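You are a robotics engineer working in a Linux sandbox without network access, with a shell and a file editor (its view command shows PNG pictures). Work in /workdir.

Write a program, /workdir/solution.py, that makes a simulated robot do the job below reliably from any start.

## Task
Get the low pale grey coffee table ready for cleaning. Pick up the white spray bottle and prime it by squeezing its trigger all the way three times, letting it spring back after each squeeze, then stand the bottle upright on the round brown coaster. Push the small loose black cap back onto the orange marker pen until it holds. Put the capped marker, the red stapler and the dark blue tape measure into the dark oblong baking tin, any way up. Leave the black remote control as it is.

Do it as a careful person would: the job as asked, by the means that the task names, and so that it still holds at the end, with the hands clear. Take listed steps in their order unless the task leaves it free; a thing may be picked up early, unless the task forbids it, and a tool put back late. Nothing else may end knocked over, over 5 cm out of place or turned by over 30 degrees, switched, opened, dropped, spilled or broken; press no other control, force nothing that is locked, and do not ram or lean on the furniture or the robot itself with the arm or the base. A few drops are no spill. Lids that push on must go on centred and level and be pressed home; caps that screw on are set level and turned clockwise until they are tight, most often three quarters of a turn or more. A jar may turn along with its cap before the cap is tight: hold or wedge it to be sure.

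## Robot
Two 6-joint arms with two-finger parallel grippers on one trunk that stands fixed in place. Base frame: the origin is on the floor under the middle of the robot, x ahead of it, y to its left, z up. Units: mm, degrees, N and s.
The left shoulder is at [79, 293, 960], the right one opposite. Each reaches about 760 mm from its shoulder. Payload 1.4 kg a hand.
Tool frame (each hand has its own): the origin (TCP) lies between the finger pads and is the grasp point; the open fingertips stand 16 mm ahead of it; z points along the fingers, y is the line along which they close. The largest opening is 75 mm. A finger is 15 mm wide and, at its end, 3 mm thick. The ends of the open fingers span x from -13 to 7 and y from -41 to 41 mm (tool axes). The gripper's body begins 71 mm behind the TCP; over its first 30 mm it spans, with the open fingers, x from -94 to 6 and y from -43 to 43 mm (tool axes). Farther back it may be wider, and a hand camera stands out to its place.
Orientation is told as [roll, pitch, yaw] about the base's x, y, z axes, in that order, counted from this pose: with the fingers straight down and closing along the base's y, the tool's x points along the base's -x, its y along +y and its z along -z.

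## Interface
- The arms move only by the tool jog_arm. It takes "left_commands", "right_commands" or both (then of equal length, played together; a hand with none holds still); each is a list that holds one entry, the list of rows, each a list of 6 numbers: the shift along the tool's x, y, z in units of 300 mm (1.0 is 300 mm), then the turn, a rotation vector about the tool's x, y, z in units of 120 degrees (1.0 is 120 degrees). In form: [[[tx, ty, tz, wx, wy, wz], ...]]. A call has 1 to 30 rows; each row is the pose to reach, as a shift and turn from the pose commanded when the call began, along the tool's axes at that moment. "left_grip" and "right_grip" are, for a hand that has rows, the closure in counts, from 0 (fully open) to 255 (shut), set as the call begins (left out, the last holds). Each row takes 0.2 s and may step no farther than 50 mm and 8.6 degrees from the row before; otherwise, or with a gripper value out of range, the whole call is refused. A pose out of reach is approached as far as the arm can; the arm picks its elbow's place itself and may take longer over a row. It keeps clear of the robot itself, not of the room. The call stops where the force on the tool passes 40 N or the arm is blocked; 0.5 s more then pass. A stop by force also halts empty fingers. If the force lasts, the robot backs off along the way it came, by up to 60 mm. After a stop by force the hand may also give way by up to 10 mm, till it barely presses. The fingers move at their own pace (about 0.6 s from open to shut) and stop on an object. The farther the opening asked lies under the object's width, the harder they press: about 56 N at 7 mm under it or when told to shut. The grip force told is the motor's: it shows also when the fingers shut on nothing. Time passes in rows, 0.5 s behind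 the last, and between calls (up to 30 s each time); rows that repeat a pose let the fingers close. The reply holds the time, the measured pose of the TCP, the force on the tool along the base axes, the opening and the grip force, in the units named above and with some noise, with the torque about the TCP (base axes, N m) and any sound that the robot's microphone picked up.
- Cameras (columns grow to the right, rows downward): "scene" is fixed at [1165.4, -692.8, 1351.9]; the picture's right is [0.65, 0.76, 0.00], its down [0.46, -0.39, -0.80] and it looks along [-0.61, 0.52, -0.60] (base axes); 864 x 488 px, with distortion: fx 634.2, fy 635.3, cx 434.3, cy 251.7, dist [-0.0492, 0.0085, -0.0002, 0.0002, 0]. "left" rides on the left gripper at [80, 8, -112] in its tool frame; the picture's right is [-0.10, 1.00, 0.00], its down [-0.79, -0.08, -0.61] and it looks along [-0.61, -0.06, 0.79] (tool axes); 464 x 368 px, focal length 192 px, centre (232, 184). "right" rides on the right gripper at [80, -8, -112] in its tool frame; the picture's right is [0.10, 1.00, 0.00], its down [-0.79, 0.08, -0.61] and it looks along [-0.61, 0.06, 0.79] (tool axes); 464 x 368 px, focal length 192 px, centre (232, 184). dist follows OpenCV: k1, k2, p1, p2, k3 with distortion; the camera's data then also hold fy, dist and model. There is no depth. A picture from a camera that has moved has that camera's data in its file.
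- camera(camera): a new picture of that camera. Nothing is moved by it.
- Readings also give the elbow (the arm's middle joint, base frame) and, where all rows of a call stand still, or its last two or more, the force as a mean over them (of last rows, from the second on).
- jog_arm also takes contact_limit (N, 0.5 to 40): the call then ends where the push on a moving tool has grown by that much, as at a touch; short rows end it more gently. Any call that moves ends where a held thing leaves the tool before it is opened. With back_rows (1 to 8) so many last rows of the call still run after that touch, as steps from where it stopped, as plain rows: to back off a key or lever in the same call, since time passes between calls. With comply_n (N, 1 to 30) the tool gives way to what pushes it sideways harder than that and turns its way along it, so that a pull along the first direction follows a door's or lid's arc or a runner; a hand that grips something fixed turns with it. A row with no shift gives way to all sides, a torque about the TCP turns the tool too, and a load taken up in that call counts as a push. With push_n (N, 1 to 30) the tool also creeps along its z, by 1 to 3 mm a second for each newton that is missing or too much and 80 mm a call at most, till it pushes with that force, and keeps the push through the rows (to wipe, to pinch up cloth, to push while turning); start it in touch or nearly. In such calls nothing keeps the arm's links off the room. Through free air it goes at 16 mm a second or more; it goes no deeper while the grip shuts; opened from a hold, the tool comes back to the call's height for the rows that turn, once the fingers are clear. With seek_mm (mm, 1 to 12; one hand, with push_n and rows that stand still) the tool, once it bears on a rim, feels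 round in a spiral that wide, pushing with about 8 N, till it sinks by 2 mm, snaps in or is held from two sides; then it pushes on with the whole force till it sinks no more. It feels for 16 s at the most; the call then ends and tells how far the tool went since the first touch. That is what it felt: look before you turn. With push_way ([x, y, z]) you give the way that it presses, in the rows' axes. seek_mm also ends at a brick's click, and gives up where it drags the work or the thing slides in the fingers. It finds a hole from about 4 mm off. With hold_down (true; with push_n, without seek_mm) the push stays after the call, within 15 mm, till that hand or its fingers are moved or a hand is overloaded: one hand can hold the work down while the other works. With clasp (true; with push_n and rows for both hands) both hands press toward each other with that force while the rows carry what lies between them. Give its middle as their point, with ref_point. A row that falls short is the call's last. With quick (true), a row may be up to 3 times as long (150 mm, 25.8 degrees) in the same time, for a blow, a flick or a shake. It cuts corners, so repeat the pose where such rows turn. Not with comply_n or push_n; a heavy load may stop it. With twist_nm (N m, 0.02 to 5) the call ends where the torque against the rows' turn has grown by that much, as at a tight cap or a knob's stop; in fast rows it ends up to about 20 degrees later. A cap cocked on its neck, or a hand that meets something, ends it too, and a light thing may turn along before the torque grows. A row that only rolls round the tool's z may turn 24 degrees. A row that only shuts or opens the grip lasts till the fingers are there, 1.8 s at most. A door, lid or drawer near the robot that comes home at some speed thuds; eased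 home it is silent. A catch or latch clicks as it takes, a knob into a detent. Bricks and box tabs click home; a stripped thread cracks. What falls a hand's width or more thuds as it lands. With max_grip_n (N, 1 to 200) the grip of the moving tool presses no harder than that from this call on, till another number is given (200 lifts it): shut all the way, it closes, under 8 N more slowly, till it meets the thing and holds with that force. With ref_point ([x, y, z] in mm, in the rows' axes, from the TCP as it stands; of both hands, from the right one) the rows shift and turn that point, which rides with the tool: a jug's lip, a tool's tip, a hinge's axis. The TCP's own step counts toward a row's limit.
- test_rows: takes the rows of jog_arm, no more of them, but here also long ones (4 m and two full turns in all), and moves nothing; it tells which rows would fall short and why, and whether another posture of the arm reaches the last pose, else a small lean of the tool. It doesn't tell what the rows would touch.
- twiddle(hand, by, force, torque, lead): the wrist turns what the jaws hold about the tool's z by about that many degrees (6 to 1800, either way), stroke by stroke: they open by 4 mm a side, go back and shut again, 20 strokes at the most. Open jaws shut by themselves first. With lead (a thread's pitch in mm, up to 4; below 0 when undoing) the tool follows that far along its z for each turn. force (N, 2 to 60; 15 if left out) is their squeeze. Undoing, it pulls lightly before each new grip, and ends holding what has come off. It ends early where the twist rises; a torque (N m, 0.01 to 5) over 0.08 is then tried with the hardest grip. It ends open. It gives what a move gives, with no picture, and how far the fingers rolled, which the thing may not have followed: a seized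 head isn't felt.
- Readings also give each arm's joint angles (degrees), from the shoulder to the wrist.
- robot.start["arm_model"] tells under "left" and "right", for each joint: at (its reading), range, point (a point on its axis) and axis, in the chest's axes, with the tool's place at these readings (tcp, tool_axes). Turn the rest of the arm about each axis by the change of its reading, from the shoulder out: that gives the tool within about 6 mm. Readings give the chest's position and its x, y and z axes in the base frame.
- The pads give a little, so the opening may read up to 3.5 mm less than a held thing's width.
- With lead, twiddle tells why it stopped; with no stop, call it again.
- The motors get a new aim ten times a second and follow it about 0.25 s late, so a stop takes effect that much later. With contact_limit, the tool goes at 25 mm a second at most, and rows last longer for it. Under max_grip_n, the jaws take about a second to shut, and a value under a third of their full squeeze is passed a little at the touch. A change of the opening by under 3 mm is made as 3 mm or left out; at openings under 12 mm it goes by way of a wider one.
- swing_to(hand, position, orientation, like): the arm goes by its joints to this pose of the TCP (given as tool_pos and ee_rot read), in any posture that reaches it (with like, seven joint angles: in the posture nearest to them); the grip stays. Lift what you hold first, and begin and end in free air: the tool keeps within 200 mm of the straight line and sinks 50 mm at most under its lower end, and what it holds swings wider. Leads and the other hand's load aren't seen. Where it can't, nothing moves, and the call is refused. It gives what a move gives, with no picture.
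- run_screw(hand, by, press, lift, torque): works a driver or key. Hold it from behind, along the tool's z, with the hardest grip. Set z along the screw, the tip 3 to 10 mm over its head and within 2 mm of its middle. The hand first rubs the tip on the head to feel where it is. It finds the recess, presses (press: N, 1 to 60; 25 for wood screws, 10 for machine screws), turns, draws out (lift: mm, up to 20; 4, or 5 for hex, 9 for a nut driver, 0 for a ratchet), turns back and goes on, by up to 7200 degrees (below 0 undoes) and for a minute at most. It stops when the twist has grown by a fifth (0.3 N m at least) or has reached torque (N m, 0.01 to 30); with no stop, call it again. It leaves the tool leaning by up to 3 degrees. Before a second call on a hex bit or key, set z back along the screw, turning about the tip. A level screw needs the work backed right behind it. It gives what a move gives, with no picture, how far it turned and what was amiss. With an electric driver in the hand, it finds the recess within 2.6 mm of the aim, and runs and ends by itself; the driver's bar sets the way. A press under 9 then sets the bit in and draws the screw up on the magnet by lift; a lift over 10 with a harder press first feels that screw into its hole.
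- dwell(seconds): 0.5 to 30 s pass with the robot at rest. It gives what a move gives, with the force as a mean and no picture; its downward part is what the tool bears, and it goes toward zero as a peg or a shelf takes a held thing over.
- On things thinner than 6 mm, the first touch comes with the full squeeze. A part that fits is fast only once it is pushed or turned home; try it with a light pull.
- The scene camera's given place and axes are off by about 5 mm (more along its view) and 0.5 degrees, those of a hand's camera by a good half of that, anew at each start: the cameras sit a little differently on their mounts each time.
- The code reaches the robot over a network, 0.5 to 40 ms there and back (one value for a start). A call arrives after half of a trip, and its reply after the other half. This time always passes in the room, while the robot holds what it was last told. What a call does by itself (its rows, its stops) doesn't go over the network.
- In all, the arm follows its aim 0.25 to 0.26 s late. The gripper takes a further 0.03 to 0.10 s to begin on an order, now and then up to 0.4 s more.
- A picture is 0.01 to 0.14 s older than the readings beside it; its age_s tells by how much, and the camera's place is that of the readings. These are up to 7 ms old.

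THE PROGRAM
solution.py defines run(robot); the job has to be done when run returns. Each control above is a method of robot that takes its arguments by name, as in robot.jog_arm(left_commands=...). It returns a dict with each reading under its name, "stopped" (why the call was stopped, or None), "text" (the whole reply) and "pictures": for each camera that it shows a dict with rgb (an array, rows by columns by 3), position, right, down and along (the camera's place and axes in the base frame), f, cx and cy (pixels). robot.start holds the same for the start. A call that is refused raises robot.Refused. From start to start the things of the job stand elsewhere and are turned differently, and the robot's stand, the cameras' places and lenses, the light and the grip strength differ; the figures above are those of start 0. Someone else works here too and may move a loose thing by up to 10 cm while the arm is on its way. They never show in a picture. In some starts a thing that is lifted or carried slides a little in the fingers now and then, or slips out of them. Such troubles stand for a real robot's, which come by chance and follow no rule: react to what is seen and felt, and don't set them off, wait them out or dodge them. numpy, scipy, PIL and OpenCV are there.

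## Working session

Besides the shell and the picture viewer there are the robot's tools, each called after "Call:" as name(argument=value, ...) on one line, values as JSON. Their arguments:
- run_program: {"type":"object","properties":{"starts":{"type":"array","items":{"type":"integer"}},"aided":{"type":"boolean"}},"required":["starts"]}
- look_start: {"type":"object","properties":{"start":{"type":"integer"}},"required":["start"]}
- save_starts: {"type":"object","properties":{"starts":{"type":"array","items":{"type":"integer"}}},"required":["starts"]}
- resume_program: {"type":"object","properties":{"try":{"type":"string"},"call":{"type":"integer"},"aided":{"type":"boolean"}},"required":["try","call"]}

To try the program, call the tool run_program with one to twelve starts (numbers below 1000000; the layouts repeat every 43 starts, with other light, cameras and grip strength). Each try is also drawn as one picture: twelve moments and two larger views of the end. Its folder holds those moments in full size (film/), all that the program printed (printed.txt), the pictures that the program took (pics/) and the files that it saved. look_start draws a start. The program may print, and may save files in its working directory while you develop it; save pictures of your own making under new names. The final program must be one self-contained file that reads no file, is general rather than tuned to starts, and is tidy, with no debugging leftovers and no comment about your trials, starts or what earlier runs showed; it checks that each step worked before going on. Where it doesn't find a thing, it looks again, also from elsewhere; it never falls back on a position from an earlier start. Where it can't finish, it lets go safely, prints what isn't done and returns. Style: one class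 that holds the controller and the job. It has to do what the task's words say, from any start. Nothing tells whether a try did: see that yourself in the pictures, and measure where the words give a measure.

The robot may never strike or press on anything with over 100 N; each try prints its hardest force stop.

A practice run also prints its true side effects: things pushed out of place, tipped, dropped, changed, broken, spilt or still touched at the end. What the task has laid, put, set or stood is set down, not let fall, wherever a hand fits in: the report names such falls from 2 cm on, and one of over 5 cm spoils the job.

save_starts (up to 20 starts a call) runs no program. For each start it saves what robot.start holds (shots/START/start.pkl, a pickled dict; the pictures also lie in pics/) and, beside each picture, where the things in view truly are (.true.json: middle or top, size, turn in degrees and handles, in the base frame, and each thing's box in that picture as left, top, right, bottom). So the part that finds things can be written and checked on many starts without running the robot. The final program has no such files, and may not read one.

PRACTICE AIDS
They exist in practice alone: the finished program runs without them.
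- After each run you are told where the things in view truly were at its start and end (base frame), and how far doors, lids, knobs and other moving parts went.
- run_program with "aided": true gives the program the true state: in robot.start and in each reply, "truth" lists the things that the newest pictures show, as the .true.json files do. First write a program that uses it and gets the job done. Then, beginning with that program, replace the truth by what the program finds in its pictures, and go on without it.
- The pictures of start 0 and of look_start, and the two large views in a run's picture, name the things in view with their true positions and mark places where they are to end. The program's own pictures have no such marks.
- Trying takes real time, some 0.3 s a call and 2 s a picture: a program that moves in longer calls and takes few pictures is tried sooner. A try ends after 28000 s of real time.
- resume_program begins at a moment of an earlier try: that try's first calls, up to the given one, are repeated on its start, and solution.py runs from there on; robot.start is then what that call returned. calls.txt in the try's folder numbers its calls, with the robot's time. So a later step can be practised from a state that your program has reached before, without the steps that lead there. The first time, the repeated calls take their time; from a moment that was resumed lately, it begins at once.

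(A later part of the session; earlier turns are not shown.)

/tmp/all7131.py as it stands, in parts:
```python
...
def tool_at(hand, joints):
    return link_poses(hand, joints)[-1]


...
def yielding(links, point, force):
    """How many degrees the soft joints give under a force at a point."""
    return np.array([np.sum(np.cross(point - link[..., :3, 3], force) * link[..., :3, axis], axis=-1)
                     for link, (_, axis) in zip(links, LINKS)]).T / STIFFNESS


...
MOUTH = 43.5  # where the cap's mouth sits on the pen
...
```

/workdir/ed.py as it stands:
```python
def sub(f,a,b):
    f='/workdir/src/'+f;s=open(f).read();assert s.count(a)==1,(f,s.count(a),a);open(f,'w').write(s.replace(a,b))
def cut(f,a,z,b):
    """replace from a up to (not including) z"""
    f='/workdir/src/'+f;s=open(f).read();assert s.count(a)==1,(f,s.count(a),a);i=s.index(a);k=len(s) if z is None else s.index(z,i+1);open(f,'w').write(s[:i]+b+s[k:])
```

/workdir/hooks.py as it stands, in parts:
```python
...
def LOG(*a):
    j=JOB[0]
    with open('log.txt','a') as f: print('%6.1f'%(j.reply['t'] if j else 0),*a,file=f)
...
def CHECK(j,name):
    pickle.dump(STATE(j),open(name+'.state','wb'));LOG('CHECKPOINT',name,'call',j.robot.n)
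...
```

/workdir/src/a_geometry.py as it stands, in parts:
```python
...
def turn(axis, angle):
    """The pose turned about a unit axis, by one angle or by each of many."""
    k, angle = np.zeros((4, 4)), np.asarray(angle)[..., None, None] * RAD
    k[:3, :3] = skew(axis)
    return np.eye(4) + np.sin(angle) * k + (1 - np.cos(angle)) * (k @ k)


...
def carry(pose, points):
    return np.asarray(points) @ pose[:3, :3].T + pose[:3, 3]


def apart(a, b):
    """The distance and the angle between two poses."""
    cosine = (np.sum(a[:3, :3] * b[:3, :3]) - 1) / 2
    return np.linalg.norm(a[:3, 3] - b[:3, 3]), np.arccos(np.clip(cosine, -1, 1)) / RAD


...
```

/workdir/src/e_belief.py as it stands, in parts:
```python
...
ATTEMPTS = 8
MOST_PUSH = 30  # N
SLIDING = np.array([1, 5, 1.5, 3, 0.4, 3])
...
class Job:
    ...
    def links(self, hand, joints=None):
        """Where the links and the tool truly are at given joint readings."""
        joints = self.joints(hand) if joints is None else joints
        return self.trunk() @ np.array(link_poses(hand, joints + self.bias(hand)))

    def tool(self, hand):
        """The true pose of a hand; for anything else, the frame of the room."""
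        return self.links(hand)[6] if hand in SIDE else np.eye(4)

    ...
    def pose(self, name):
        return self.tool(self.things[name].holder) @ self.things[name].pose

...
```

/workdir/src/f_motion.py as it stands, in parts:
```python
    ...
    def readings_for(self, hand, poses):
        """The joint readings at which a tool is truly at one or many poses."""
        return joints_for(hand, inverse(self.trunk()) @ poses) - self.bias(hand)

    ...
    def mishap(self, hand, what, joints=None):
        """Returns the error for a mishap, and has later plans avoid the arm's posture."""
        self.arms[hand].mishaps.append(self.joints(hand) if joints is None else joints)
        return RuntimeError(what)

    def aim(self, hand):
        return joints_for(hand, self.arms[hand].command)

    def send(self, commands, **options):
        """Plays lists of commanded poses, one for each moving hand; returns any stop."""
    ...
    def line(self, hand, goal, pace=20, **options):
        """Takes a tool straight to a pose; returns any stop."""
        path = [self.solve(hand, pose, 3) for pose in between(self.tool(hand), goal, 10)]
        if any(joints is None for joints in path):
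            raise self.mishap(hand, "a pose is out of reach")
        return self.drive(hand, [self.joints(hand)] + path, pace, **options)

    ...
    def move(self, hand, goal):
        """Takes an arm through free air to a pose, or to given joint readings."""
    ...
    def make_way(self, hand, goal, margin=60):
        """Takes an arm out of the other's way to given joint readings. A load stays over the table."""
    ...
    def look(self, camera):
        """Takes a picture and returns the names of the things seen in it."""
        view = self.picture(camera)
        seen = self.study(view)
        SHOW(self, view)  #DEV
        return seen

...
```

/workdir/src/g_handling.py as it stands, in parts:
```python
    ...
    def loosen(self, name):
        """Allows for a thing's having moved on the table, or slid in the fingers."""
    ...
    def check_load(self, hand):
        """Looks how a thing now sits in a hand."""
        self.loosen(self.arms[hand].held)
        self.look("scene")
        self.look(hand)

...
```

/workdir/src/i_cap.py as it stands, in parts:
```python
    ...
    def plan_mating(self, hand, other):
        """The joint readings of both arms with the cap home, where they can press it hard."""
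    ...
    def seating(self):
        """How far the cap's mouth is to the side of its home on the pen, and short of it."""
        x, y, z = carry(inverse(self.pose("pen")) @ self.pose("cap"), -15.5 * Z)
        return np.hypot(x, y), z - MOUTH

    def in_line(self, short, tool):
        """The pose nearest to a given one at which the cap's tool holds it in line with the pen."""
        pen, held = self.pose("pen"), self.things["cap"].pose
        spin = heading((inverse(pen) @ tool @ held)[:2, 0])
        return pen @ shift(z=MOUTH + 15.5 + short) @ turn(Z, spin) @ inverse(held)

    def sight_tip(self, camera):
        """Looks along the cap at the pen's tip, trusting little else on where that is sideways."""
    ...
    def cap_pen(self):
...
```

```bash
cd /workdir && cat src/i_cap.py src/j_tin.py src/k_job.py hooks.py
```

```text
    # The pen: one hand holds its butt, the other the cap, and they meet in the air.

    def fetch_pen_and_cap(self):
        """Gets the two into different hands; returns the pen's hand and the cap's."""
        def by(name, wanted):
            def purpose(hand, grip, _):
                """The pen's nib had best point to the camera's side, and stand well out."""
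                sideways, _, forward, place = grip.pose[2]
                if hand != wanted or name == "cap":
                    return 0 if hand == wanted else np.inf
                if sideways > 0:
                    return 0 if place < -5 else np.inf
                return 1.5 if place < -32 and forward > -0.1 else np.inf

            return purpose

        def cost(name, hand):
            holder = self.things[name].holder
            if holder:
                return min(by(name, hand)(holder, self.hold(holder), 0), 25)
            return min(self.best_take(name, by(name, hand))[0], 15 if name == "cap" else 10)

        self.locate("pen", "cap")
        hand = min(SIDE, key=lambda hand: cost("pen", hand) + cost("cap", OTHER[hand]))
        purposes = {"pen": by("pen", hand), "cap": by("cap", OTHER[hand])}
        for name, purpose in purposes.items():
            if not self.serves(name, purpose):
                self.ready(name, purpose)
        for name, purpose in purposes.items():
            self.fetch(name, purpose)
        return hand, OTHER[hand]

    def plan_mating(self, hand, other):
        """The joint readings of both arms with the cap home, where they can press it hard."""
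        frames = np.tile(np.eye(4), (6000, 1, 1))
        frames[:, :3, :3] = Rotation.random(len(frames), self.random).as_matrix()
        frames[:, :3, 3] = self.random.uniform([270, -200, 580], [540, 200, 820], (len(frames), 3))
        spins, obstacles = turn(Z, range(0, 360, 15)), self.obstacles(*SIDE)

        def postures(hand, middle, sign):
            """For each frame at the cap's mouth: a cost; joints there, drawn back, and their give."""
            where = np.repeat(frames, len(spins), axis=0)
            joints, drawn = (self.readings_for(hand, (
                frames[:, None] @ spins @ shift(z=middle - sign * back) @ self.hold(hand).pose
            ).reshape(-1, 4, 4)) for back in (0, 60 * (sign < 0)))
            give = yielding(link_poses(hand, joints), where[:, :3, 3], sign * where[:, :3, 2])
            costs = (sum(strain(hand, near) for near in (joints, drawn, joints + MOST_PUSH * give))
                     + self.distrust(hand, joints)
                     + 0.3 * RAD * (give**2 * STIFFNESS).sum(axis=1) + (joints[:, 4] / 70) ** 4)
            costs = np.where(np.isfinite(costs), costs, np.inf).reshape(len(frames), -1)
            picks = costs.argmin(axis=1) + len(spins) * np.arange(len(frames))
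            return costs.min(axis=1), np.stack([joints, drawn, give], axis=1)[picks]

        def judge(*sides):
            sides = dict(zip((hand, other), sides))
            if any(self.room(hand, joints, 14, obstacles, self.load(hand)) < 30
                   for hand, side in sides.items() for joints in side[:2]):
                return np.inf
            for force in range(0, MOST_PUSH + 1, 2):
                if self.leeway({hand: side[0] + force * side[2] for hand, side in sides.items()}) < 8:
                    return np.inf if force < 18 else (MOST_PUSH + 2 - force) / 3
            return 0

        pen_costs, pen_sides = postures(hand, -MOUTH, 1)
        cap_costs, cap_sides = postures(other, 15.5, -1)
        costs = pen_costs + cap_costs + self.outlying(frames[:, :2, 3]) / 40 + frames[:, 2, 3] / 300
        cost, pen_side, cap_side = cheapest(zip(costs, pen_sides, cap_sides), judge, 500, 30)
        LOG('mating plan', round(cost,2), pen_side is not None and (pen_side[0], cap_side[0]))  #DEV
        if cost == np.inf:
            self.empty_hands()
            raise RuntimeError("no place to cap the pen")
        return pen_side[0], cap_side[0]

    def seating(self):
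        """How far the cap's mouth is to the side of its home on the pen, and short of it."""
        x, y, z = carry(inverse(self.pose("pen")) @ self.pose("cap"), -15.5 * Z)
        return np.hypot(x, y), z - MOUTH

    def in_line(self, short, tool):
        """The pose nearest to a given one at which the cap's tool holds it in line with the pen."""
        pen, held = self.pose("pen"), self.things["cap"].pose
        spin = heading((inverse(pen) @ tool @ held)[:2, 0])
        return pen @ shift(z=MOUTH + 15.5 + short) @ turn(Z, spin) @ inverse(held)

    def sight_tip(self, camera):
        """Looks along the cap at the pen's tip, trusting little else on where that is sideways."""
        view, slot = self.picture(camera), self.slot["pen"]
        self.spread[slot, slot] += np.diag([3, 3, 0, 4, 4, 0]) ** 2
        seen = self.match(view, "pen", PEN_TIP)
        seen = "pen" in self.study(view) or seen
        SHOW(self, view)  #DEV
        return seen

    def line_up(self, hand, other):
        """Brings the cap's mouth just in front of the nib."""
        pen_joints, cap_joints = self.plan_mating(hand, other)
        self.make_way(other, pen_joints, 130)
        self.move(hand, pen_joints)
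        self.check_load(hand)
        self.move(other, self.in_line(60, self.links(other, cap_joints)[6]))
        self.check_load(other)
        for short in (36, 26, 25, 24, 24, 24):
            self.loosen("pen")
            self.loosen("cap")
            for camera in ("scene", hand):
                self.look(camera)
            if not self.sight_tip(other):
                raise RuntimeError("the pen doesn't show in front of the cap")
            aside, away = self.seating()
            LOG('line up', round(aside,1), round(away,1))  #DEV
            if aside < 1.6 and away < 28:
                break
            self.line(other, self.in_line(short, self.tool(other)), 5)

    def press_home(self, hand, other):
        """Slides the cap over the nib and presses ever harder; returns whether it then holds."""
        for short in (19, 13, 6):
            self.line(other, self.in_line(short, self.tool(other)), 3)
            LOG('slide', np.round(self.seating(),1))  #DEV
        pen = self.pose("pen")
        rest = {hand: self.aim(hand),
                other: self.readings_for(other, self.in_line(0, self.tool(other))) + self.arms[other].sag}

        def bear(forces):
            """Commands the joints as far beyond home as they give under each force (pen's axes)."""
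            return self.send({arm: [tool_at(arm, rest[arm] + yielding(
                self.links(arm), carry(pen, MOUTH * Z), sign * pen[:3, :3] @ force))
                for force in forces] for arm, sign in ((hand, 1), (other, -1))})

        push, stirs = 3, np.arange(29) * 0.8
        bear(np.outer([0, 1, 2, push], Z))
        for size in (0.8, 1.6, 2.5):
            LOG('seat', np.round(self.seating(),1))  #DEV
            if not 6 < self.seating()[1] < 15:
                break
            swell = size * np.sin(np.linspace(0, np.pi, len(stirs)))
            bear(np.c_[swell * np.cos(stirs), swell * np.sin(stirs), 0 * swell + 2])
        entered = self.seating()[0] < 5 and self.seating()[1] <= 6
        try:
            while entered and push < MOST_PUSH and "snap" not in self.reply["text"]:
                entered = not bear(np.outer([push + 1, push + 2, push + 3], Z))
                push += 3
                LOG('push', push, np.round(self.seating(),1))  #DEV
        except RuntimeError as trouble:
            print("The push ends early:", trouble)
        bear(np.outer(np.linspace(push, 0, push // 2 + 2), Z))
        if not entered:
            return False
        slack = self.seating()[1]
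        bear(np.outer([-1, -2, -3, -3], Z))
        LOG('pull', round(slack,1), np.round(self.seating(),1))  #DEV
        holds = self.seating()[1] < slack + 6
        bear(np.outer([-2, -1, 0], Z))
        return holds

    def cap_pen(self):
        if "marker" in self.things:
            return
        hand, other = self.fetch_pen_and_cap()
        self.line_up(hand, other)
        if not self.press_home(hand, other):
            raise RuntimeError("the cap doesn't hold")
        self.register("marker", self.things["pen"].pose, np.zeros((6, 6)), hand)
        del self.things["pen"], self.things["cap"]
        self.arms[hand].held, self.arms[other].held = "marker", None
        self.set_grip(other, 36)
        self.glide(other, self.tool(other) @ shift(z=-50), 10)
        self.loosen("marker")
        self.look(other)
    # The tin.

    def in_tin(self, name, corner, hand, grip, most):
        """The cost and the pose of laying a thing in its slot of the tin."""
        costs, poses = berths(name, corner)
        return self.lays(hand, grip, name, costs, self.pose("tin") @ poses, most)

    def choose_corner(self):
        """The mirror image of the slots that the hands serve best."""
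        def cost(name, corner):
            def purpose(*way):
                return self.in_tin(name, corner, *way)[0]

            easiest = min(grip.cost + purpose(hand, grip, 0) for hand in SIDE
                          for grip in grips(name, 0) if grip.opening == grip.width + 28)
            if name not in self.things:
                return min(easiest, 30)
            holder = self.things[name].holder
            direct = (purpose(holder, self.hold(holder), 0) if holder
                      else self.taker(name, 0, purpose)(self.pose(name), 0)[0])
            return min(direct, easiest + 3, 30)

        corners = list(itertools.product((1, -1), repeat=2))
        costs = [[cost(name, corner) for name in SLOTS] for corner in corners]
        LOG('corners', np.round(costs,1).tolist())  #DEV
        return corners[np.sum(costs, axis=1).argmin()]

    def stow(self, name):
        if name in self.packed:
            return
        if name == "marker" and "pen" in self.things:
            raise RuntimeError("the pen has no cap on")
        self.locate("tin", name)
        self.corner = self.corner or self.choose_corner()
        hand = self.fetch(name, lambda *way: self.in_tin(name, self.corner, *way)[0])
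        cost, pose = self.in_tin(name, self.corner, hand, self.hold(hand), 60)
        if cost == np.inf:
            raise RuntimeError("the tin is out of reach")
        self.lay(hand, inverse(self.pose("tin")) @ pose, "tin")
        self.look(hand)  #DEV
        self.packed[name] = inverse(self.pose("tin")) @ self.pose(name)
        del self.things[name]


    # The job.

    def withdraw(self):
        """Draws the hands back from whatever they were at."""
        if {arm.held for arm in self.arms.values()} == {"pen", "cap"}:
            hand, (aside, away) = self.things["cap"].holder, self.seating()
            if aside < 30 and away < 50:
                self.line(hand, shift(*(60 - away) * self.pose("pen")[:3, 2]) @ self.tool(hand), 6)
        for hand, arm in sorted(self.arms.items(), key=lambda entry: entry[1].held is not None):
            tool, obstacles, load = self.tool(hand), self.obstacles(hand), self.load(hand)

            def room(pose):
                joints = self.solve(hand, pose, 3)
                return -np.inf if joints is None else min(
                    20, self.room(hand, joints, self.opening(hand), obstacles, load))

            goal = max([shift(z=way) @ tool if arm.held else tool @ shift(z=-way)
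                        for way in (0, 25, 50, 75, 100)], key=room)
            if apart(tool, goal)[0] > 1:
                arm.sag = np.zeros(6)
                self.line(hand, goal, 10)

    def attempt(self, step, tries=ATTEMPTS):
        """Does a step, looking about and starting it anew after any mishap."""
        for mishaps in range(tries):
            for action in [self.withdraw, lambda: self.look("scene")] * (mishaps > 0) + [step]:
                try:
                    action()
                    if action is step:
                        return True
                except (RuntimeError, self.robot.Refused) as trouble:
                    self.troubles.append(str(trouble))
                    LOG('TROUBLE', trouble, [(f.name,f.lineno) for f in traceback.extract_tb(trouble.__traceback__)[1:]])  #DEV
        return False

    def clear_hands(self):
        self.withdraw()
        for hand in SIDE:
            self.park(hand)

    def run(self):
        steps = {"prime the bottle": self.prime_bottle,
                 "stand the bottle on the coaster": self.stand_bottle,
                 "cap the pen": self.cap_pen,
                 "put the marker in the tin": lambda: self.stow("marker"),
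                 "put the stapler in the tin": lambda: self.stow("stapler"),
                 "put the tape measure in the tin": lambda: self.stow("tape")}
        undone = list(steps)
        if self.attempt(self.survey):
            for title, step in steps.items():
                CHECK(self, title.split()[0] + title.split()[2])  #DEV
                if self.attempt(step):
                    undone.remove(title)
                else:
                    self.attempt(self.empty_hands)
        self.attempt(self.clear_hands)
        if self.troubles:
            print("Mishaps:", "; ".join(dict.fromkeys(self.troubles)))
        print("Not done: " + "; ".join(undone) if undone else "The job is done.")


def run(robot):
    Job(robot).run()
import pickle,json,os,sys,time,traceback,copy
_log=[];_n=[0];JOB=[None];_state=[None]
def LOG(*a):
    j=JOB[0]
    with open('log.txt','a') as f: print('%6.1f'%(j.reply['t'] if j else 0),*a,file=f)
def SAVE(n,o):
    pickle.dump([(r,{k:(v.astype(np.uint8) if k=='rgb' else v) for k,v in vars(w).items() if k in('camera',)},w.raw) for r,w in o] if n=='shots' else o,open(n+'.pkl','wb'))
def STATE(j): return copy.deepcopy({k:v for k,v in vars(j).items() if k not in('robot',)}|{'reply':{k:v for k,v in j.reply.items() if k!='pictures'}})
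def SHOW(j,view,tag=''):
    _n[0]+=1;os.makedirs('ov',exist_ok=True);cv2.imwrite('ov/%03d.jpg'%_n[0],overlay(j,view,'%d t=%.0f %s %s'%(_n[0],j.reply['t'],view.camera,tag)));LOG('PIC',_n[0],view.camera)
    pickle.dump((_state[0],view.camera,{**view.raw,'rgb':cv2.imencode('.png',view.raw['rgb'])[1]}),open('ov/%03d.pkl'%_n[0],'wb'))
    tr={t['name']:t for t in view.truth or []}
    if tr and any(t.holder for t in j.things.values()): LOG('truth',{m:(tr[m]['centre'],tr[m].get('yaw'),tr[m].get('tilt')) for n,m in NAMES.items() if m in tr and n in j.things and j.things[n].holder})
class Counted:
    def __init__(s,r): s.r=r;s.n=0;s.start=r.start;s.Refused=r.Refused
    def __getattr__(s,k):
        def f(**a):
            s.n+=1;r=getattr(s.r,k)(**a)
            for l in r['text'].split('\n'):
                if any(w in l for w in('sound','click','thud','microphone','heard')): LOG('SOUND',l)
            return r
        return f
def CHECK(j,name):
    pickle.dump(STATE(j),open(name+'.state','wb'));LOG('CHECKPOINT',name,'call',j.robot.n)
def RESUME(robot,run,name):
    j=Job.__new__(Job);j.__dict__.update(pickle.load(open(f'/workdir/runs/{run}/{name}.state','rb')));j.robot=Counted(robot);JOB[0]=j;return j
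def install():
    np.set_printoptions(precision=2,suppress=True,linewidth=200,legacy='1.25')
    init=Job.__init__;study=Job.study
    def init2(s,robot): init(s,Counted(robot));JOB[0]=s
    Job.__init__=init2
    def study2(s,view,*a,**k): _state[0]=STATE(s);return study(s,view,*a,**k)
    Job.study=study2
    def picture(s,camera):
        r=s.robot.camera(camera=camera);v=make_view(camera,r['pictures'][camera]);v.raw=r['pictures'][camera];v.truth=r.get('truth');return v
    Job.picture=picture
```

```bash
cd /workdir && cat ed.py build.py lg.sh && cat > /tmp/e1.py <<'EOF'
import sys; sys.path.insert(0,'/workdir')
from ed import *
cut('i_cap','    def line_up(self, hand, other):','    def cap_pen(self):','''    def face_off(self, hand, other):
        """Brings pen and cap to where they are to meet, still well apart."""
        pen_joints, cap_joints = self.plan_mating(hand, other)
        self.make_way(other, pen_joints, 130)
        self.move(hand, pen_joints)
        self.check_load(hand)
        self.move(other, self.in_line(60, self.links(other, cap_joints)[6]))
        self.check_load(other)

    def line_up(self, hand, other):
        """Brings the cap's mouth just in front of the nib."""
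        misses = 0
        for short in (36, 26, 25, 24, 24, 24, 24):
            self.loosen("pen")
            self.loosen("cap")
            for camera in ("scene", hand):
                self.look(camera)
            seen = self.sight_tip(other)
            aside, away = self.seating()
            LOG('line up', seen, round(aside,1), round(away,1))  #DEV
            misses += not seen
            if misses > 2:
                raise self.mishap(other, "the pen doesn't show in front of the cap")
            if seen and aside < 1.6 and away < 28:
                break
            self.line(other, self.in_line(short if seen else 40, self.tool(other)), 5)

    def presser(self, hand, other):
        """A function that presses cap and pen together with some forces (pen's axes) in turn.

        It commands the joints as far beyond home as they give under each force.
        """
        pen = self.pose("pen")
        rest = {hand: self.aim(hand),
                other: self.readings_for(other, self.in_line(0, self.tool(other))) + self.arms[other].sag}
        return lambda forces: self.send({arm: [tool_at(arm, rest[arm] + yielding(
            self.links(arm), carry(pen, MOUTH * Z), sign * pen[:3, :3] @ force))
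            for force in forces] for arm, sign in ((hand, 1), (other, -1))})

    def feel_in(self, bear):
        """Rubs the cap's rim to and fro on the pen's nose till it slips over; returns whether it did."""
        bear(np.outer(np.linspace(0, FIRST_PUSH, 4), Z))
        for stroke in range(8):
            LOG('seat', stroke, np.round(self.seating(),1))  #DEV
            if not 5.5 < self.seating()[1] < 15:
                break
            sweep = (1 + stroke / 5) * np.sin(np.linspace(0, 2 * np.pi, 19))
            bear([*np.outer(sweep, turn(Z, 67.5 * stroke)[:3, 0]) + 0.3 * Z, 2 * Z, FIRST_PUSH * Z])
        return self.seating()[0] < 5 and self.seating()[1] <= 5.5

    def press_home(self, hand, other):
        """Slides the cap over the nib and presses ever harder; returns whether it then holds."""
        for short in (19, 13, 6):
            self.line(other, self.in_line(short, self.tool(other)), 3)
            LOG('slide', np.round(self.seating(),1))  #DEV
        bear, push = self.presser(hand, other), FIRST_PUSH
        entered = self.feel_in(bear)
        try:
            while entered and push < MOST_PUSH and "snap" not in self.reply["text"]:
                entered = not bear(np.outer([push + 1, push + 2, push + 3], Z))
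                push += 3
                LOG('push', push, np.round(self.seating(),1))  #DEV
        except RuntimeError as trouble:
            self.troubles.append(str(trouble))
        bear(np.outer(np.linspace(push, 0, push // 2 + 2), Z))
        if not entered:
            return False
        slack = self.seating()[1]
        bear(np.outer([-1, -2, -3, -3], Z))
        LOG('pull', round(slack,1), np.round(self.seating(),1))  #DEV
        holds = self.seating()[1] < slack + 6
        bear(np.outer([-2, -1, 0], Z))
        return holds

''')
sub('i_cap','''        self.line_up(hand, other)
        if not self.press_home(hand, other):
            raise RuntimeError("the cap doesn't hold")
''','''        self.face_off(hand, other)
        CHECK(self, 'faced')  #DEV
        for _ in range(3):
            self.line_up(hand, other)
            if self.press_home(hand, other):
                break
            self.line(other, self.in_line(36, self.tool(other)), 5)
        else:
            raise self.mishap(other, "the cap doesn't hold")
''')
sub('e_belief','MOST_PUSH = 30  # N','FIRST_PUSH, MOST_PUSH = 3, 30  # N')
EOF
python /tmp/e1.py && python build.py
```

```text
def sub(f,a,b):
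    f='/workdir/src/'+f;s=open(f).read();assert s.count(a)==1,(f,s.count(a),a);open(f,'w').write(s.replace(a,b))
def cut(f,a,z,b):
    """replace from a up to (not including) z"""
    f='/workdir/src/'+f;s=open(f).read();assert s.count(a)==1,(f,s.count(a),a);i=s.index(a);k=len(s) if z is None else s.index(z,i+1);open(f,'w').write(s[:i]+b+s[k:])
import sys,glob,re
src=''.join(open(f).read() for f in sorted(glob.glob('/workdir/src/*.py')))
if len(sys.argv)>1 and sys.argv[1]=='final':
    out=''.join(l for l in src.splitlines(True) if '#DEV' not in l).rstrip()+'\n'
else:
    out=src+'\n\n'+open('/workdir/devtools.py').read()+open('/workdir/hooks.py').read()+'install()\n'+(open(sys.argv[1]).read() if len(sys.argv)>1 else '')
open('/workdir/solution.py','w').write(out);compile(out,'solution.py','exec');print(len(out.splitlines()),'lines')
#!/bin/bash
# lg.sh run [grep pattern]
grep -vE " (match|seek) " /workdir/runs/$1*/log.txt | grep -E "${2:-.}" | cut -c1-${3:-200}Traceback (most recent call last):
  File "/tmp/e1.py", line 3, in <module>
    cut('i_cap','    def line_up(self, hand, other):','    def cap_pen(self):','''    def face_off(self, hand, other):
    ~~~^^^^^^^^^^^^^^^^^^^^^^^^^^^^^^^^^^^^^^^^^^^^^^^^^^^^^^^^^^^^^^^^^^^^^^^^^^^^^^^^^^^^^^^^^^^^^^^^^^^^^^^^^^^^^^^
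            """Brings pen and cap to where they are to meet, still well apart."""
            ^^^^^^^^^^^^^^^^^^^^^^^^^^^^^^^^^^^^^^^^^^^^^^^^^^^^^^^^^^^^^^^^^^^^^
    ...<71 lines>...
    
    
    ''')
    ^^^^
  File "/workdir/ed.py", line 5, in cut
    f='/workdir/src/'+f;s=open(f).read();assert s.count(a)==1,(f,s.count(a),a);i=s.index(a);k=len(s) if z is None else s.index(z,i+1);open(f,'w').write(s[:i]+b+s[k:])
                          ~~~~^^^
FileNotFoundError: [Errno 2] No such file or directory: '/workdir/src/i_cap'
```

```bash
cd /workdir && sed -i "s#f='/workdir/src/'+f;#f='/workdir/src/'+f.removesuffix('.py')+'.py';#" ed.py && python /tmp/e1.py && python build.py
```

```text
2078 lines
```

Call:
run_program(starts=[1,4,5,6], aided=true)

```text
start 1: the program ran to its end; ended at 353 s after 334 calls; force stops 0; side effects: none; picture: runs/024_start1/film.png
truly, at the start (base frame, mm): spray bottle middle [663.0, 106.0, 587.0], turned 90.0 degrees; spray bottle trigger middle [663.0, 70.0, 677.0], turned to -0.0 degrees (shut 0.0, open 20.0); coaster middle [625.0, -50.0, 455.0], turned 42.0 degrees; marker pen middle [435.0, -101.0, 459.0], turned 107.0 degrees; loaf tin middle [379.0, 117.0, 487.0], turned 179.0 degrees; stapler middle [281.0, -224.0, 468.0], turned -130.0 degrees; tape measure middle [367.0, 331.0, 485.0], turned -54.0 degrees; stapler arm middle [280.0, -225.0, 493.0], turned to -0.0 degrees (shut 0.0, open 9.0); marker cap middle [318.0, -50.0, 467.0], turned 0.0 degrees; coffee table middle [503.0, 200.0, 225.0], turned 0.0 degrees; remote control middle [693.0, -250.0, 461.0], turned 60.0 degrees
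truly, at the end (base frame, mm): spray bottle middle [623.0, -45.0, 593.0], turned 146.0 degrees; spray bottle trigger middle [653.0, -66.0, 683.0], turned to -0.0 degrees (shut 0.0, open 20.0); coaster middle [625.0, -50.0, 455.0], turned 42.0 degrees; marker pen middle [415.0, 93.0, 463.0], turned -90.0 degrees; loaf tin middle [379.0, 117.0, 487.0], turned 179.0 degrees; stapler middle [400.0, 133.0, 472.0], turned 178.0 degrees; tape measure middle [303.0, 114.0, 489.0], turned -90.0 degrees
truly, parts that move: spray bottle trigger turns from 0 (shut) to 20 (open) degrees: -0 at the start, -0 to 20 on the way, -0 at the end; stapler arm turns from 0 (shut) to 9 (open) degrees: -0 at the start, -0 to -0 on the way, -0 at the end
Mishaps: the pen has been moved
The job is done.

start 4: the program ran to its end; ended at 264 s after 257 calls; force stops 0; side effects: none; picture: runs/024_start4/film.png
truly, at the start (base frame, mm): spray bottle middle [699.0, 135.0, 587.0], turned 83.0 degrees; spray bottle trigger middle [694.0, 98.0, 677.0], turned to -0.0 degrees (shut 0.0, open 20.0); coaster middle [635.0, -84.0, 455.0], turned 158.0 degrees; marker pen middle [437.0, -85.0, 459.0], turned 108.0 degrees; loaf tin middle [418.0, 147.0, 487.0], turned -174.0 degrees; stapler middle [474.0, -182.0, 468.0], turned -165.0 degrees; tape measure middle [394.0, 288.0, 485.0], turned 132.0 degrees; stapler arm middle [473.0, -182.0, 493.0], turned to -0.0 degrees (shut 0.0, open 9.0); marker cap middle [320.0, -34.0, 467.0], turned 0.0 degrees; coffee table middle [505.0, 216.0, 225.0], turned 0.0 degrees; remote control middle [695.0, -234.0, 461.0], turned 60.0 degrees
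truly, at the end (base frame, mm): spray bottle middle [699.0, 135.0, 587.0], turned 83.0 degrees; spray bottle trigger middle [694.0, 98.0, 677.0], turned to -0.0 degrees (shut 0.0, open 20.0); coaster middle [635.0, -84.0, 455.0], turned 158.0 degrees; marker pen middle [405.0, 117.0, 463.0], turned 96.0 degrees; loaf tin middle [418.0, 147.0, 487.0], turned -174.0 degrees; stapler middle [395.0, 167.0, 472.0], turned -174.0 degrees; tape measure middle [501.0, 147.0, 489.0], turned 96.0 degrees
truly, parts that move: spray bottle trigger turns from 0 (shut) to 20 (open) degrees: -0 at the start, -0 to -0 on the way, -0 at the end; stapler arm turns from 0 (shut) to 9 (open) degrees: -0 at the start, -0 to -0 on the way, -0 at the end
Mishaps: no way to get hold of the bottle; the stapler has been moved
Not done: prime the bottle; stand the bottle on the coaster

start 5: the program ran to its end; ended at 593 s after 555 calls; force stops 0; side effects: none; picture: runs/024_start5/film.png
truly, at the start (base frame, mm): spray bottle middle [520.0, -4.0, 587.0], turned -70.0 degrees; spray bottle trigger middle [508.0, 31.0, 677.0], turned to -0.0 degrees (shut 0.0, open 20.0); coaster middle [511.0, -157.0, 455.0], turned -49.0 degrees; marker pen middle [348.0, -151.0, 459.0], turned 107.0 degrees; loaf tin middle [318.0, 40.0, 487.0], turned -91.0 degrees; stapler middle [279.0, -274.0, 468.0], turned 96.0 degrees; tape measure middle [325.0, 207.0, 485.0], turned 161.0 degrees; stapler arm middle [279.0, -273.0, 493.0], turned to -0.0 degrees (shut 0.0, open 9.0); coffee table middle [416.0, 150.0, 225.0], turned 0.0 degrees; marker cap middle [231.0, -100.0, 467.0], turned 0.0 degrees
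truly, at the end (base frame, mm): spray bottle middle [515.0, -162.0, 593.0], turned -46.0 degrees; spray bottle trigger middle [489.0, -136.0, 683.0], turned to -0.0 degrees (shut 0.0, open 20.0); coaster middle [511.0, -157.0, 455.0], turned -49.0 degrees; marker pen middle [297.0, 10.0, 463.0], turned 179.0 degrees; loaf tin middle [318.0, 40.0, 487.0], turned -91.0 degrees; stapler middle [327.0, 15.0, 472.0], turned -91.0 degrees; tape measure middle [323.0, 113.0, 489.0], turned 179.0 degrees
truly, parts that move: spray bottle trigger turns from 0 (shut) to 20 (open) degrees: -0 at the start, -0 to 20 on the way, -0 at the end; stapler arm turns from 0 (shut) to 9 (open) degrees: -0 at the start, -0 to -0 on the way, -0 at the end
Mishaps: the pen has been moved; the pen doesn't show in front of the cap; no place to cap the pen; the arm met something
The job is done.

start 6: the program ran to its end; ended at 376 s after 375 calls; force stops 0; side effects: none; picture: runs/024_start6/film.png
truly, at the start (base frame, mm): spray bottle middle [685.0, 166.0, 587.0], turned 59.0 degrees; spray bottle trigger middle [666.0, 135.0, 677.0], turned to -0.0 degrees (shut 0.0, open 20.0); coaster middle [622.0, -32.0, 455.0], turned -72.0 degrees; marker pen middle [437.0, -57.0, 459.0], turned 107.0 degrees; loaf tin middle [421.0, 215.0, 487.0], turned 161.0 degrees; stapler middle [275.0, -228.0, 468.0], turned 70.0 degrees; tape measure middle [345.0, 390.0, 485.0], turned 12.0 degrees; marker cap middle [320.0, -6.0, 467.0], turned 0.0 degrees; stapler arm middle [275.0, -227.0, 493.0], turned to -0.0 degrees (shut 0.0, open 9.0); coffee table middle [505.0, 244.0, 225.0], turned 0.0 degrees
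truly, at the end (base frame, mm): spray bottle middle [625.0, -41.0, 593.0], turned -33.0 degrees; coaster middle [622.0, -32.0, 455.0], turned -73.0 degrees; marker pen middle [403.0, 234.0, 463.0], turned 72.0 degrees; loaf tin middle [423.0, 212.0, 487.0], turned 162.0 degrees; stapler middle [395.0, 203.0, 472.0], turned -18.0 degrees; tape measure middle [499.0, 185.0, 489.0], turned -108.0 degrees; stapler arm middle [396.0, 202.0, 497.0], turned to -0.0 degrees (shut 0.0, open 9.0)
truly, parts that move: spray bottle trigger turns from 0 (shut) to 20 (open) degrees: -0 at the start, -0 to 20 on the way, -0 at the end; stapler arm turns from 0 (shut) to 9 (open) degrees: -0 at the start, -0 to -0 on the way, -0 at the end
Mishaps: the fingers didn't get round the bottle
The job is done.
```

```bash
cd /workdir; for s in 1 5 6; do echo == $s; ./lg.sh 024_start$s "TROUBLE|CHECK|SOUND|STOP|seat|pull|line up|take |lay |plan|nib" 170; done; echo == 4; ./lg.sh 024_start4 "TROUBLE|ready|elect|sightings" 200 | head -20
```

```text
== 1
  13.8 nib 0.31 550.0 [ True  True]
  15.6 nib 0.33 478.0 [ True  True]
  17.5 nib 0.21 515.0 [ True  True]
  20.0 nib 0.24 596.0 [ True  True]
  25.7 nib -0.37 539.0 [ True  True]
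  27.6 nib 0.04 446.0 [ True  True]
  29.4 nib 0.16 467.0 [ True  True]
  31.9 nib 0.02 492.0 [ True  True]
  11.7 nib 0.85 943.0 [ True  True]
  13.8 nib 0.31 547.0 [ True  True]
  15.6 nib 0.33 478.0 [ True  True]
  17.5 nib 0.21 514.0 [ True  True]
  20.0 nib 0.24 595.0 [ True  True]
  25.7 nib -0.37 538.0 [ True  True]
  27.6 nib 0.04 446.0 [ True  True]
  29.4 nib 0.16 468.0 [ True  True]
  31.9 nib 0.02 492.0 [ True  True]
  11.7 nib 0.85 944.0 [ True  True]
  13.8 nib 0.32 546.0 [ True  True]
  15.6 nib 0.33 478.0 [ True  True]
  17.5 nib 0.21 514.0 [ True  True]
  20.0 nib 0.24 594.0 [ True  True]
  25.7 nib -0.37 539.0 [ True  True]
  27.6 nib 0.04 447.0 [ True  True]
  29.4 nib 0.19 467.0 [ True  True]
  31.9 nib 0.02 491.0 [ True  True]
  35.6 CHECKPOINT primebottle call 41
  51.6 nib 1.11 309.0 [False  True]
  58.0 take bottle left off [ 0.04 -0.15  0.07 -0.38  0.73 -0.07] grip [-154.    0.   93.    0.    0.  254.]
  63.5 squeeze plan 1.85 [ 450. -120.  557.]
  70.6 nib 0.38 943.0 [ True False]
  76.3 nib 0.14 462.0 [False  True]
  80.7 SOUND heard: click
  89.1 SOUND heard: click
  96.2 SOUND heard: click
 104.3 CHECKPOINT standbottle call 91
 108.6 nib 1.02 943.0 [ True False]
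 112.4 nib 1.0 943.0 [ True  True]
 117.1 lay bottle left off [-0.1  -0.44  0.16 -2.18  0.31  0.65]
 122.6 nib 1.02 943.0 [ True  True]
 122.6 CHECKPOINT cappen call 110
 132.9 nib -0.48 280.0 [ True  True]
 134.8 nib -0.53 248.0 [ True  True]
 138.0 nib -0.06 246.0 [ True  True]
 138.0 TROUBLE the pen has been moved [('cap_pen', 1887), ('fetch_pen_and_cap', 1746), ('fetch', 1622), ('take', 1529), ('confirm', 1508)]
 138.0 nib -1.42 946.0 [False  True]
 140.7 nib -0.44 245.0 [ True  True]
 142.8 nib -0.56 223.0 [ True  True]
 145.9 nib 0.11 230.0 [ True  True]
 145.9 TROUBLE the pen has been moved [('cap_pen', 1887), ('fetch_pen_and_cap', 1746), ('fetch', 1622), ('take', 1529), ('confirm', 1508)]
 145.9 nib 1.66 944.0 [ True False]
 148.7 nib -0.22 274.0 [ True  True]
 150.6 nib -0.27 249.0 [ True  True]
 154.1 take pen right off [-0.29  0.1  -0.08  0.99  0.59  0.11] grip [  0.  80.   0. -12.   0. -35.]
 170.9 take cap left off [-0.01  0.33 -0.03  0.95  0.06 -0.19] grip [110. 110. -30.   0.   0.  10.]
 174.0 mating plan 4.53 (array([ -0.45,  70.16, 127.58, -44.26, -44.12, -65.89]), array([-42.46,  79.27,  92.55, -59.32,  24.4 , -32.16]))
 186.9 CHECKPOINT faced call 174
 186.9 line up True 3.6 60.7
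 190.2 line up True 2.3 34.7
 192.0 line up True 1.7 27.7
 193.6 line up True 0.3 24.3
 200.0 seat 0 [3.2 7.9]
 204.8 seat 1 [ 4.1 -1.6]
 209.5 SOUND heard: snap
 214.9 pull -0.5 [5.4 3.4]
 219.4 CHECKPOINT putmarker call 217
 234.6 lay marker right off [ 0.51 -0.52  0.12 -5.97 -4.76 -0.68]
 261.1 take marker left off [ 0.05 -0.03 -0.15  0.09 -0.06  0.47] grip [-147.    0. -103.  -12.    0.    0.]
 274.7 lay marker left off [ 0.28 -0.24 -0.16 -2.66 -2.42  1.84]
 279.2 CHECKPOINT putstapler call 269
 292.8 take stapler right off [ 0.22 -0.02 -0.03 -0.98 -2.81  0.21] grip [-177.    0.   31.    0.    0.   44.]
 309.6 lay stapler right off [ 0.3   0.34 -0.46 -1.17  1.4  -1.04]
 315.3 CHECKPOINT puttape call 301
 331.1 take tape left off [-0.47 -0.06  0.07 -0.81  1.38 -0.6 ] grip [  0. 180.   0.   0.   0.  44.]
 344.1 lay tape left off [ 0.06  0.71 -0.35  0.41 -0.04 -1.6 ]
== 5
  17.6 nib 0.35 458.0 [ True  True]
  20.0 nib -0.07 596.0 [ True False]
  25.7 nib 0.11 502.0 [ True  True]
  27.5 nib 0.42 395.0 [ True False]
  29.3 nib -0.08 414.0 [ True False]
  31.8 nib 0.51 459.0 [ True  True]
  11.8 nib -0.82 972.0 [False  True]
  17.6 nib 0.34 458.0 [ True  True]
  20.0 nib -0.07 594.0 [ True False]
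  25.7 nib 0.11 502.0 [ True  True]
  27.5 nib 0.28 393.0 [ True False]
  29.3 nib 0.0 412.0 [ True False]
  31.8 nib 0.32 459.0 [ True  True]
  11.8 nib -0.82 972.0 [False  True]
  17.6 nib 0.35 458.0 [ True  True]
  20.0 nib -0.07 594.0 [ True False]
  25.7 nib 0.11 502.0 [ True  True]
  27.5 nib 0.27 394.0 [ True False]
  29.3 nib 0.0 413.0 [ True False]
  31.8 nib 0.32 460.0 [ True  True]
  35.4 CHECKPOINT primebottle call 41
  51.0 nib 1.16 307.0 [ True  True]
  52.7 nib 1.14 282.0 [ True  True]
  56.1 take bottle left off [ 0.31 -0.03 -0.22  0.68  0.23  0.05] grip [  0. 132.   0.   0.   0. 254.]
  60.8 squeeze plan 0.99 [480. -60. 502.]
  68.2 nib -1.0 977.0 [False  True]
  79.4 SOUND heard: click
  86.4 SOUND heard: click
  93.4 SOUND heard: click
 101.4 CHECKPOINT standbottle call 89
 105.4 nib -1.0 977.0 [False  True]
 109.5 nib 1.78 977.0 [ True  True]
 112.9 lay bottle left off [ 0.05 -0.58 -0.11 -3.32 -0.21  2.04]
 118.7 CHECKPOINT cappen call 107
 129.5 nib -0.06 262.0 [ True  True]
 131.4 nib -0.13 224.0 [ True  True]
 134.8 take pen right off [-0.14  0.13  0.37  0.25  1.02  0.81] grip [  0.  80.   0. -12.   0. -10.]
 147.9 lay pen right off [-0.12  0.04  0.15 -0.98 -1.32  0.9 ]
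 152.4 nib -0.68 253.0 [ True  True]
 163.2 nib -1.39 207.0 [ True  True]
 166.3 nib 1.58 206.0 [ True  True]
 166.3 TROUBLE the pen has been moved [('cap_pen', 1887), ('fetch_pen_and_cap', 1746), ('fetch', 1622), ('take', 1529), ('confirm', 1508)]
 166.3 nib 0.95 860.0 [False  True]
 174.7 nib 1.95 249.0 [ True  True]
 176.6 nib 1.83 219.0 [ True  True]
 180.0 take pen left off [ 0.12 -0.25  0.17  0.39  0.46 -0.62] grip [-147.    0. -103.  -12.    0.  -10.]
 196.2 take cap right off [-0.01 -0.28 -0.1  -0.99  1.12 -0.73] grip [ -99. -129.  -18.    0.    0.   10.]
 199.2 mating plan 4.44 (array([  2.63,  88.05,  95.62, -47.86,  33.66, -69.73]), array([ 41.26,  92.67,  73.33, -49.36, -17.53,  65.8 ]))
 215.9 CHECKPOINT faced call 190
 215.9 line up None 2.4 59.2
 218.6 line up None 1.9 40.4
 220.0 line up None 0.7 40.6
 220.0 TROUBLE the pen doesn't show in front of the cap [('cap_pen', 1891), ('line_up', 1832)]
 222.3 mating plan 4.98 (array([-22.76,  64.44,  77.4 ,  61.83,  30.54, -85.23]), array([ 52.42,  22.82, 138.13, -19.41,  -0.08, -83.28]))
 246.0 CHECKPOINT faced call 217
 246.0 line up None 1.6 61.1
 248.8 line up None 6.1 37.5
 250.9 line up None 4.8 41.4
 250.9 TROUBLE the pen doesn't show in front of the cap [('cap_pen', 1891), ('line_up', 1832)]
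 253.1 mating plan 4.5 (array([  3.64,  90.81,  93.66, -59.98,  32.92, -81.13]), array([ 36.62, 101.84,  56.13, -49.73, -27.9 ,  84.73]))
 273.1 CHECKPOINT faced call 245
 273.1 line up None 2.1 58.3
 275.4 line up None 4.6 40.9
 276.9 line up None 1.1 39.7
 276.9 TROUBLE the pen doesn't show in front of the cap [('cap_pen', 1891), ('line_up', 1832)]
 279.1 mating plan 4.72 (array([ -7.97,  78.82,  84.32,  32.87,  30.1 , -91.07]), array([ 51.23,  60.49, 105.15, -21.05,  -7.97, -88.67]))
 306.7 CHECKPOINT faced call 274
 306.7 line up None 5.2 59.0
 309.0 line up None 1.9 38.6
 311.1 line up None 1.3 39.3
 311.1 TROUBLE the pen doesn't show in front of the cap [('cap_pen', 1891), ('line_up', 1832)]
 313.2 mating plan inf False
 329.7 lay pen left off [ 0.05 -0.01  0.22 -0.22  1.48  1.6 ]
 350.4 nib 1.46 759.0 [ True  True]
 354.0 lay cap right off [-0.06  0.27  0.04 -0.37  0.79  2.05]
 358.4 TROUBLE no place to cap the pen [('cap_pen', 1888), ('face_off', 1812), ('plan_mating', 1787)]
 358.4 nib 1.47 759.0 [ True  True]
 366.8 nib 1.58 252.0 [ True  True]
 368.6 nib 1.56 219.0 [ True  True]
 372.1 take pen left off [-0.04 -0.09  0.03  0.47  0.92  0.5 ] grip [-147.    0. -103.  -12.    0.  -10.]
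 388.0 take cap right off [ 0.05 -0.1  -0.01  0.28 -0.23  0.32] grip [110. 143.  -0.   0.   0.  10.]
 391.1 mating plan 5.16 (array([  7.92,  79.48,  96.16,  22.36,  21.81, -86.47]), array([ 51.52,  80.32,  71.85,  -6.27, -35.77, -81.87]))
 416.2 CHECKPOINT faced call 370
 416.2 line up True 5.6 61.5
 419.0 line up True 2.2 35.0
 420.8 line up True 1.6 25.9
 422.4 line up True 0.5 25.5
 428.5 seat 0 [1.6 5.1]
 435.4 SOUND heard: snap
 441.2 pull -3.6 [3.6 1.2]
 445.6 CHECKPOINT putmarker call 415
 469.8 lay marker left off [ 0.06  0.27 -0.06  2.02  0.05  1.62]
 474.2 CHECKPOINT putstapler call 434
 492.8 TROUBLE the arm met something [('<lambda>', 1993), ('stow', 1938), ('fetch', 1622), ('take', 1531), ('glide', 1096)]
 517.2 take stapler right off [ 0.24 -0.29  0.36 -1.53  1.61 -1.2 ] grip [-179.    0.   16.    0.    0.   44.]
 534.9 lay stapler right off [-0.26  0.62  0.39 -2.01  0.65 -2.32]
 539.2 CHECKPOINT puttape call 498
 557.1 TROUBLE the arm met something [('<lambda>', 1994), ('stow', 1938), ('fetch', 1622), ('take', 1531), ('glide', 1096)]
 572.3 take tape left off [-0.07 -0.17 -0.06 -0.93 -0.59  0.34] grip [-179.    0.   16.    0.    0.   55.]
 585.5 lay tape left off [ 0.08  0.11 -0.34 -2.96 -2.29 -1.48]
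== 6
  13.5 nib 0.88 564.0 [ True  True]
  15.4 nib 1.13 494.0 [ True  True]
  17.3 nib 0.89 512.0 [ True  True]
  19.8 nib 0.73 555.0 [ True  True]
  25.6 nib 0.87 527.0 [ True  True]
  27.5 nib 0.74 439.0 [ True  True]
  29.4 nib 0.47 469.0 [ True  True]
  31.9 nib 0.21 519.0 [ True  True]
  11.4 nib 0.98 1005.0 [ True  True]
  13.5 nib 0.88 564.0 [ True  True]
  15.4 nib 1.13 496.0 [ True  True]
  17.3 nib 0.66 512.0 [ True  True]
  19.8 nib 0.73 557.0 [ True  True]
  25.6 nib 0.87 525.0 [ True  True]
  27.5 nib 0.76 438.0 [ True  True]
  29.4 nib 0.47 469.0 [ True  True]
  31.9 nib 0.21 519.0 [ True  True]
  11.4 nib 0.98 1006.0 [ True  True]
  13.5 nib 0.88 564.0 [ True  True]
  15.4 nib 1.13 495.0 [ True  True]
  17.3 nib 0.89 512.0 [ True  True]
  19.8 nib 0.73 557.0 [ True  True]
  25.6 nib 0.87 524.0 [ True  True]
  27.5 nib 0.76 438.0 [ True  True]
  29.4 nib 0.47 469.0 [ True  True]
  31.9 nib 0.21 520.0 [ True  True]
  35.6 CHECKPOINT primebottle call 41
  57.5 take bottle left off [-1.56  1.25  2.65 16.61 11.62  3.99] grip [  0. 124.   0.   0.   0. 254.]
  57.5 TROUBLE the fingers didn't get round the bottle [('prime_bottle', 1679), ('fetch', 1622), ('take', 1536)]
  60.7 nib 0.96 1006.0 [ True  True]
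  72.4 take bottle left off [-0.16  0.09  0.46  1.85 -0.45  0.16] grip [  0. 112.   0.   0.   0. 254.]
  77.7 squeeze plan 2.16 [ 510. -120.  557.]
  83.0 nib 1.19 1006.0 [ True False]
  88.7 nib -0.49 486.0 [False False]
  95.7 SOUND heard: click
 105.3 SOUND heard: click
 112.4 SOUND heard: click
 120.8 CHECKPOINT standbottle call 113
 125.0 nib 1.64 1006.0 [ True False]
 128.3 nib 1.3 1006.0 [ True  True]
 132.1 lay bottle left off [-0.29 -1.1   0.08 -6.38  1.47  2.24]
 137.7 CHECKPOINT cappen call 131
 147.9 nib 0.02 275.0 [ True  True]
 149.9 nib -0.03 246.0 [ True  True]
 153.4 take pen right off [ 0.    0.3   0.04  1.13 -0.11  0.  ] grip [  0.  80.   0. -12.   0. -35.]
 170.0 take cap left off [-0.09  0.14 -0.24 -0.73 -0.16 -0.97] grip [-69. 166.   0.   0.   0.  10.]
 173.2 mating plan 6.11 (array([ 17.49,  55.85, 101.66,  16.37, -39.9 , -50.8 ]), array([-21.37,  81.04,  67.34,  33.87,  64.13, -92.63]))
 187.2 CHECKPOINT faced call 175
 187.2 line up True 2.5 58.5
 190.2 line up True 7.8 36.5
 192.7 line up True 4.8 27.5
 194.9 line up True 5.8 27.1
 196.7 line up True 2.3 23.4
 198.8 line up True 4.6 22.8
 200.4 line up True 2.4 25.3
 209.2 seat 0 [ 1.  -2.3]
 212.9 SOUND heard: snap
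 217.9 pull -0.6 [0.4 2.9]
 222.6 CHECKPOINT putmarker call 232
 237.1 lay marker right off [-0.02 -0.95  0.07 -6.54  0.45  0.95]
 260.8 take marker left off [ 0.22 -0.04 -0.2  -0.88 -2.31  0.25] grip [  0.  90.   0. -11.   0.   0.]
 274.0 lay marker left off [ 0.06  0.87  0.31  0.05  0.4  -0.44]
 278.5 CHECKPOINT putstapler call 282
 293.6 take stapler right off [-0.16  0.08 -0.08  1.25  1.4  -0.94] grip [  0. 180.   0.   0.   0.  44.]
 304.7 lay stapler right off [ 0.11 -0.57 -0.13 -3.27  0.05  0.16]
 324.4 take stapler left off [-0.11 -0.04 -0.19 -0.96  0.58  0.43] grip [  -0. -170.   -0.    0.    0.   44.]
 337.4 lay stapler left off [ 0.46  0.6  -0.09  0.08 -1.55 -1.98]
 341.9 CHECKPOINT puttape call 343
 351.2 take tape left off [-0.16 -0.25 -0.25  0.09 -0.26 -0.77] grip [-180.    0.    0.  -14.    0.   44.]
 365.6 lay tape left off [ 0.74  0.34 -0.14 -0.54  2.86 -6.58]
== 4
  32.4 sightings {'bottle': 4, 'stapler': 8, 'pen': 7, 'tin': 8, 'coaster': 6}
  32.4 sightings {'bottle': 6, 'stapler': 9, 'pen': 7, 'tin': 9, 'coaster': 7}
  32.4 elect bottle [(1.69, 700.0, 142.0, 84), (1.74, 706.0, 147.0, 83)]
  32.4 elect stapler [(2.25, 475.0, -177.0, -165)]
  32.4 elect pen [(2.35, 438.0, -79.0, 15), (2.03, 431.0, -81.0, -166)]
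  32.4 elect coaster [(2.54, 637.0, -79.0, -1)]
  32.4 elect tin [(2.02, 421.0, 152.0, 7), (1.88, 412.0, 150.0, 7), (2.02, 424.0, 150.0, -173), (-0.02, 390.0, 151.0, 7)]
  32.4 elect tape [(0.96, 394.0, 299.0, 130), (1.02, 391.0, 295.0, -47), (0.81, 396.0, 302.0, -42)]
  32.4 elect remote [(1.71, 695.0, -232.0, 55), (1.85, 704.0, -236.0, 60)]
  32.4 elect cap [(3.23, 320.0, -30.0, 0), (-1.88, 812.0, 547.0, 0)]
  32.4 sightings {'bottle': 6, 'stapler': 9, 'pen': 7, 'coaster': 7, 'tin': 9, 'tape': 7, 'remote': 8, 'cap': 9}
  36.1 ready bottle inf
  36.1 TROUBLE no way to get hold of the bottle [('prime_bottle', 1679), ('fetch', 1622), ('ready', 1605), ('clear_beside', 1586)]
  36.1 ready bottle inf
  36.1 TROUBLE no way to get hold of the bottle [('prime_bottle', 1679), ('fetch', 1622), ('ready', 1605), ('clear_beside', 1586)]
  36.1 ready bottle inf
  36.1 TROUBLE no way to get hold of the bottle [('prime_bottle', 1679), ('fetch', 1622), ('ready', 1605), ('clear_beside', 1586)]
  36.1 ready bottle inf
  36.1 TROUBLE no way to get hold of the bottle [('prime_bottle', 1679), ('fetch', 1622), ('ready', 1605), ('clear_beside', 1586)]
  36.1 ready bottle inf
```

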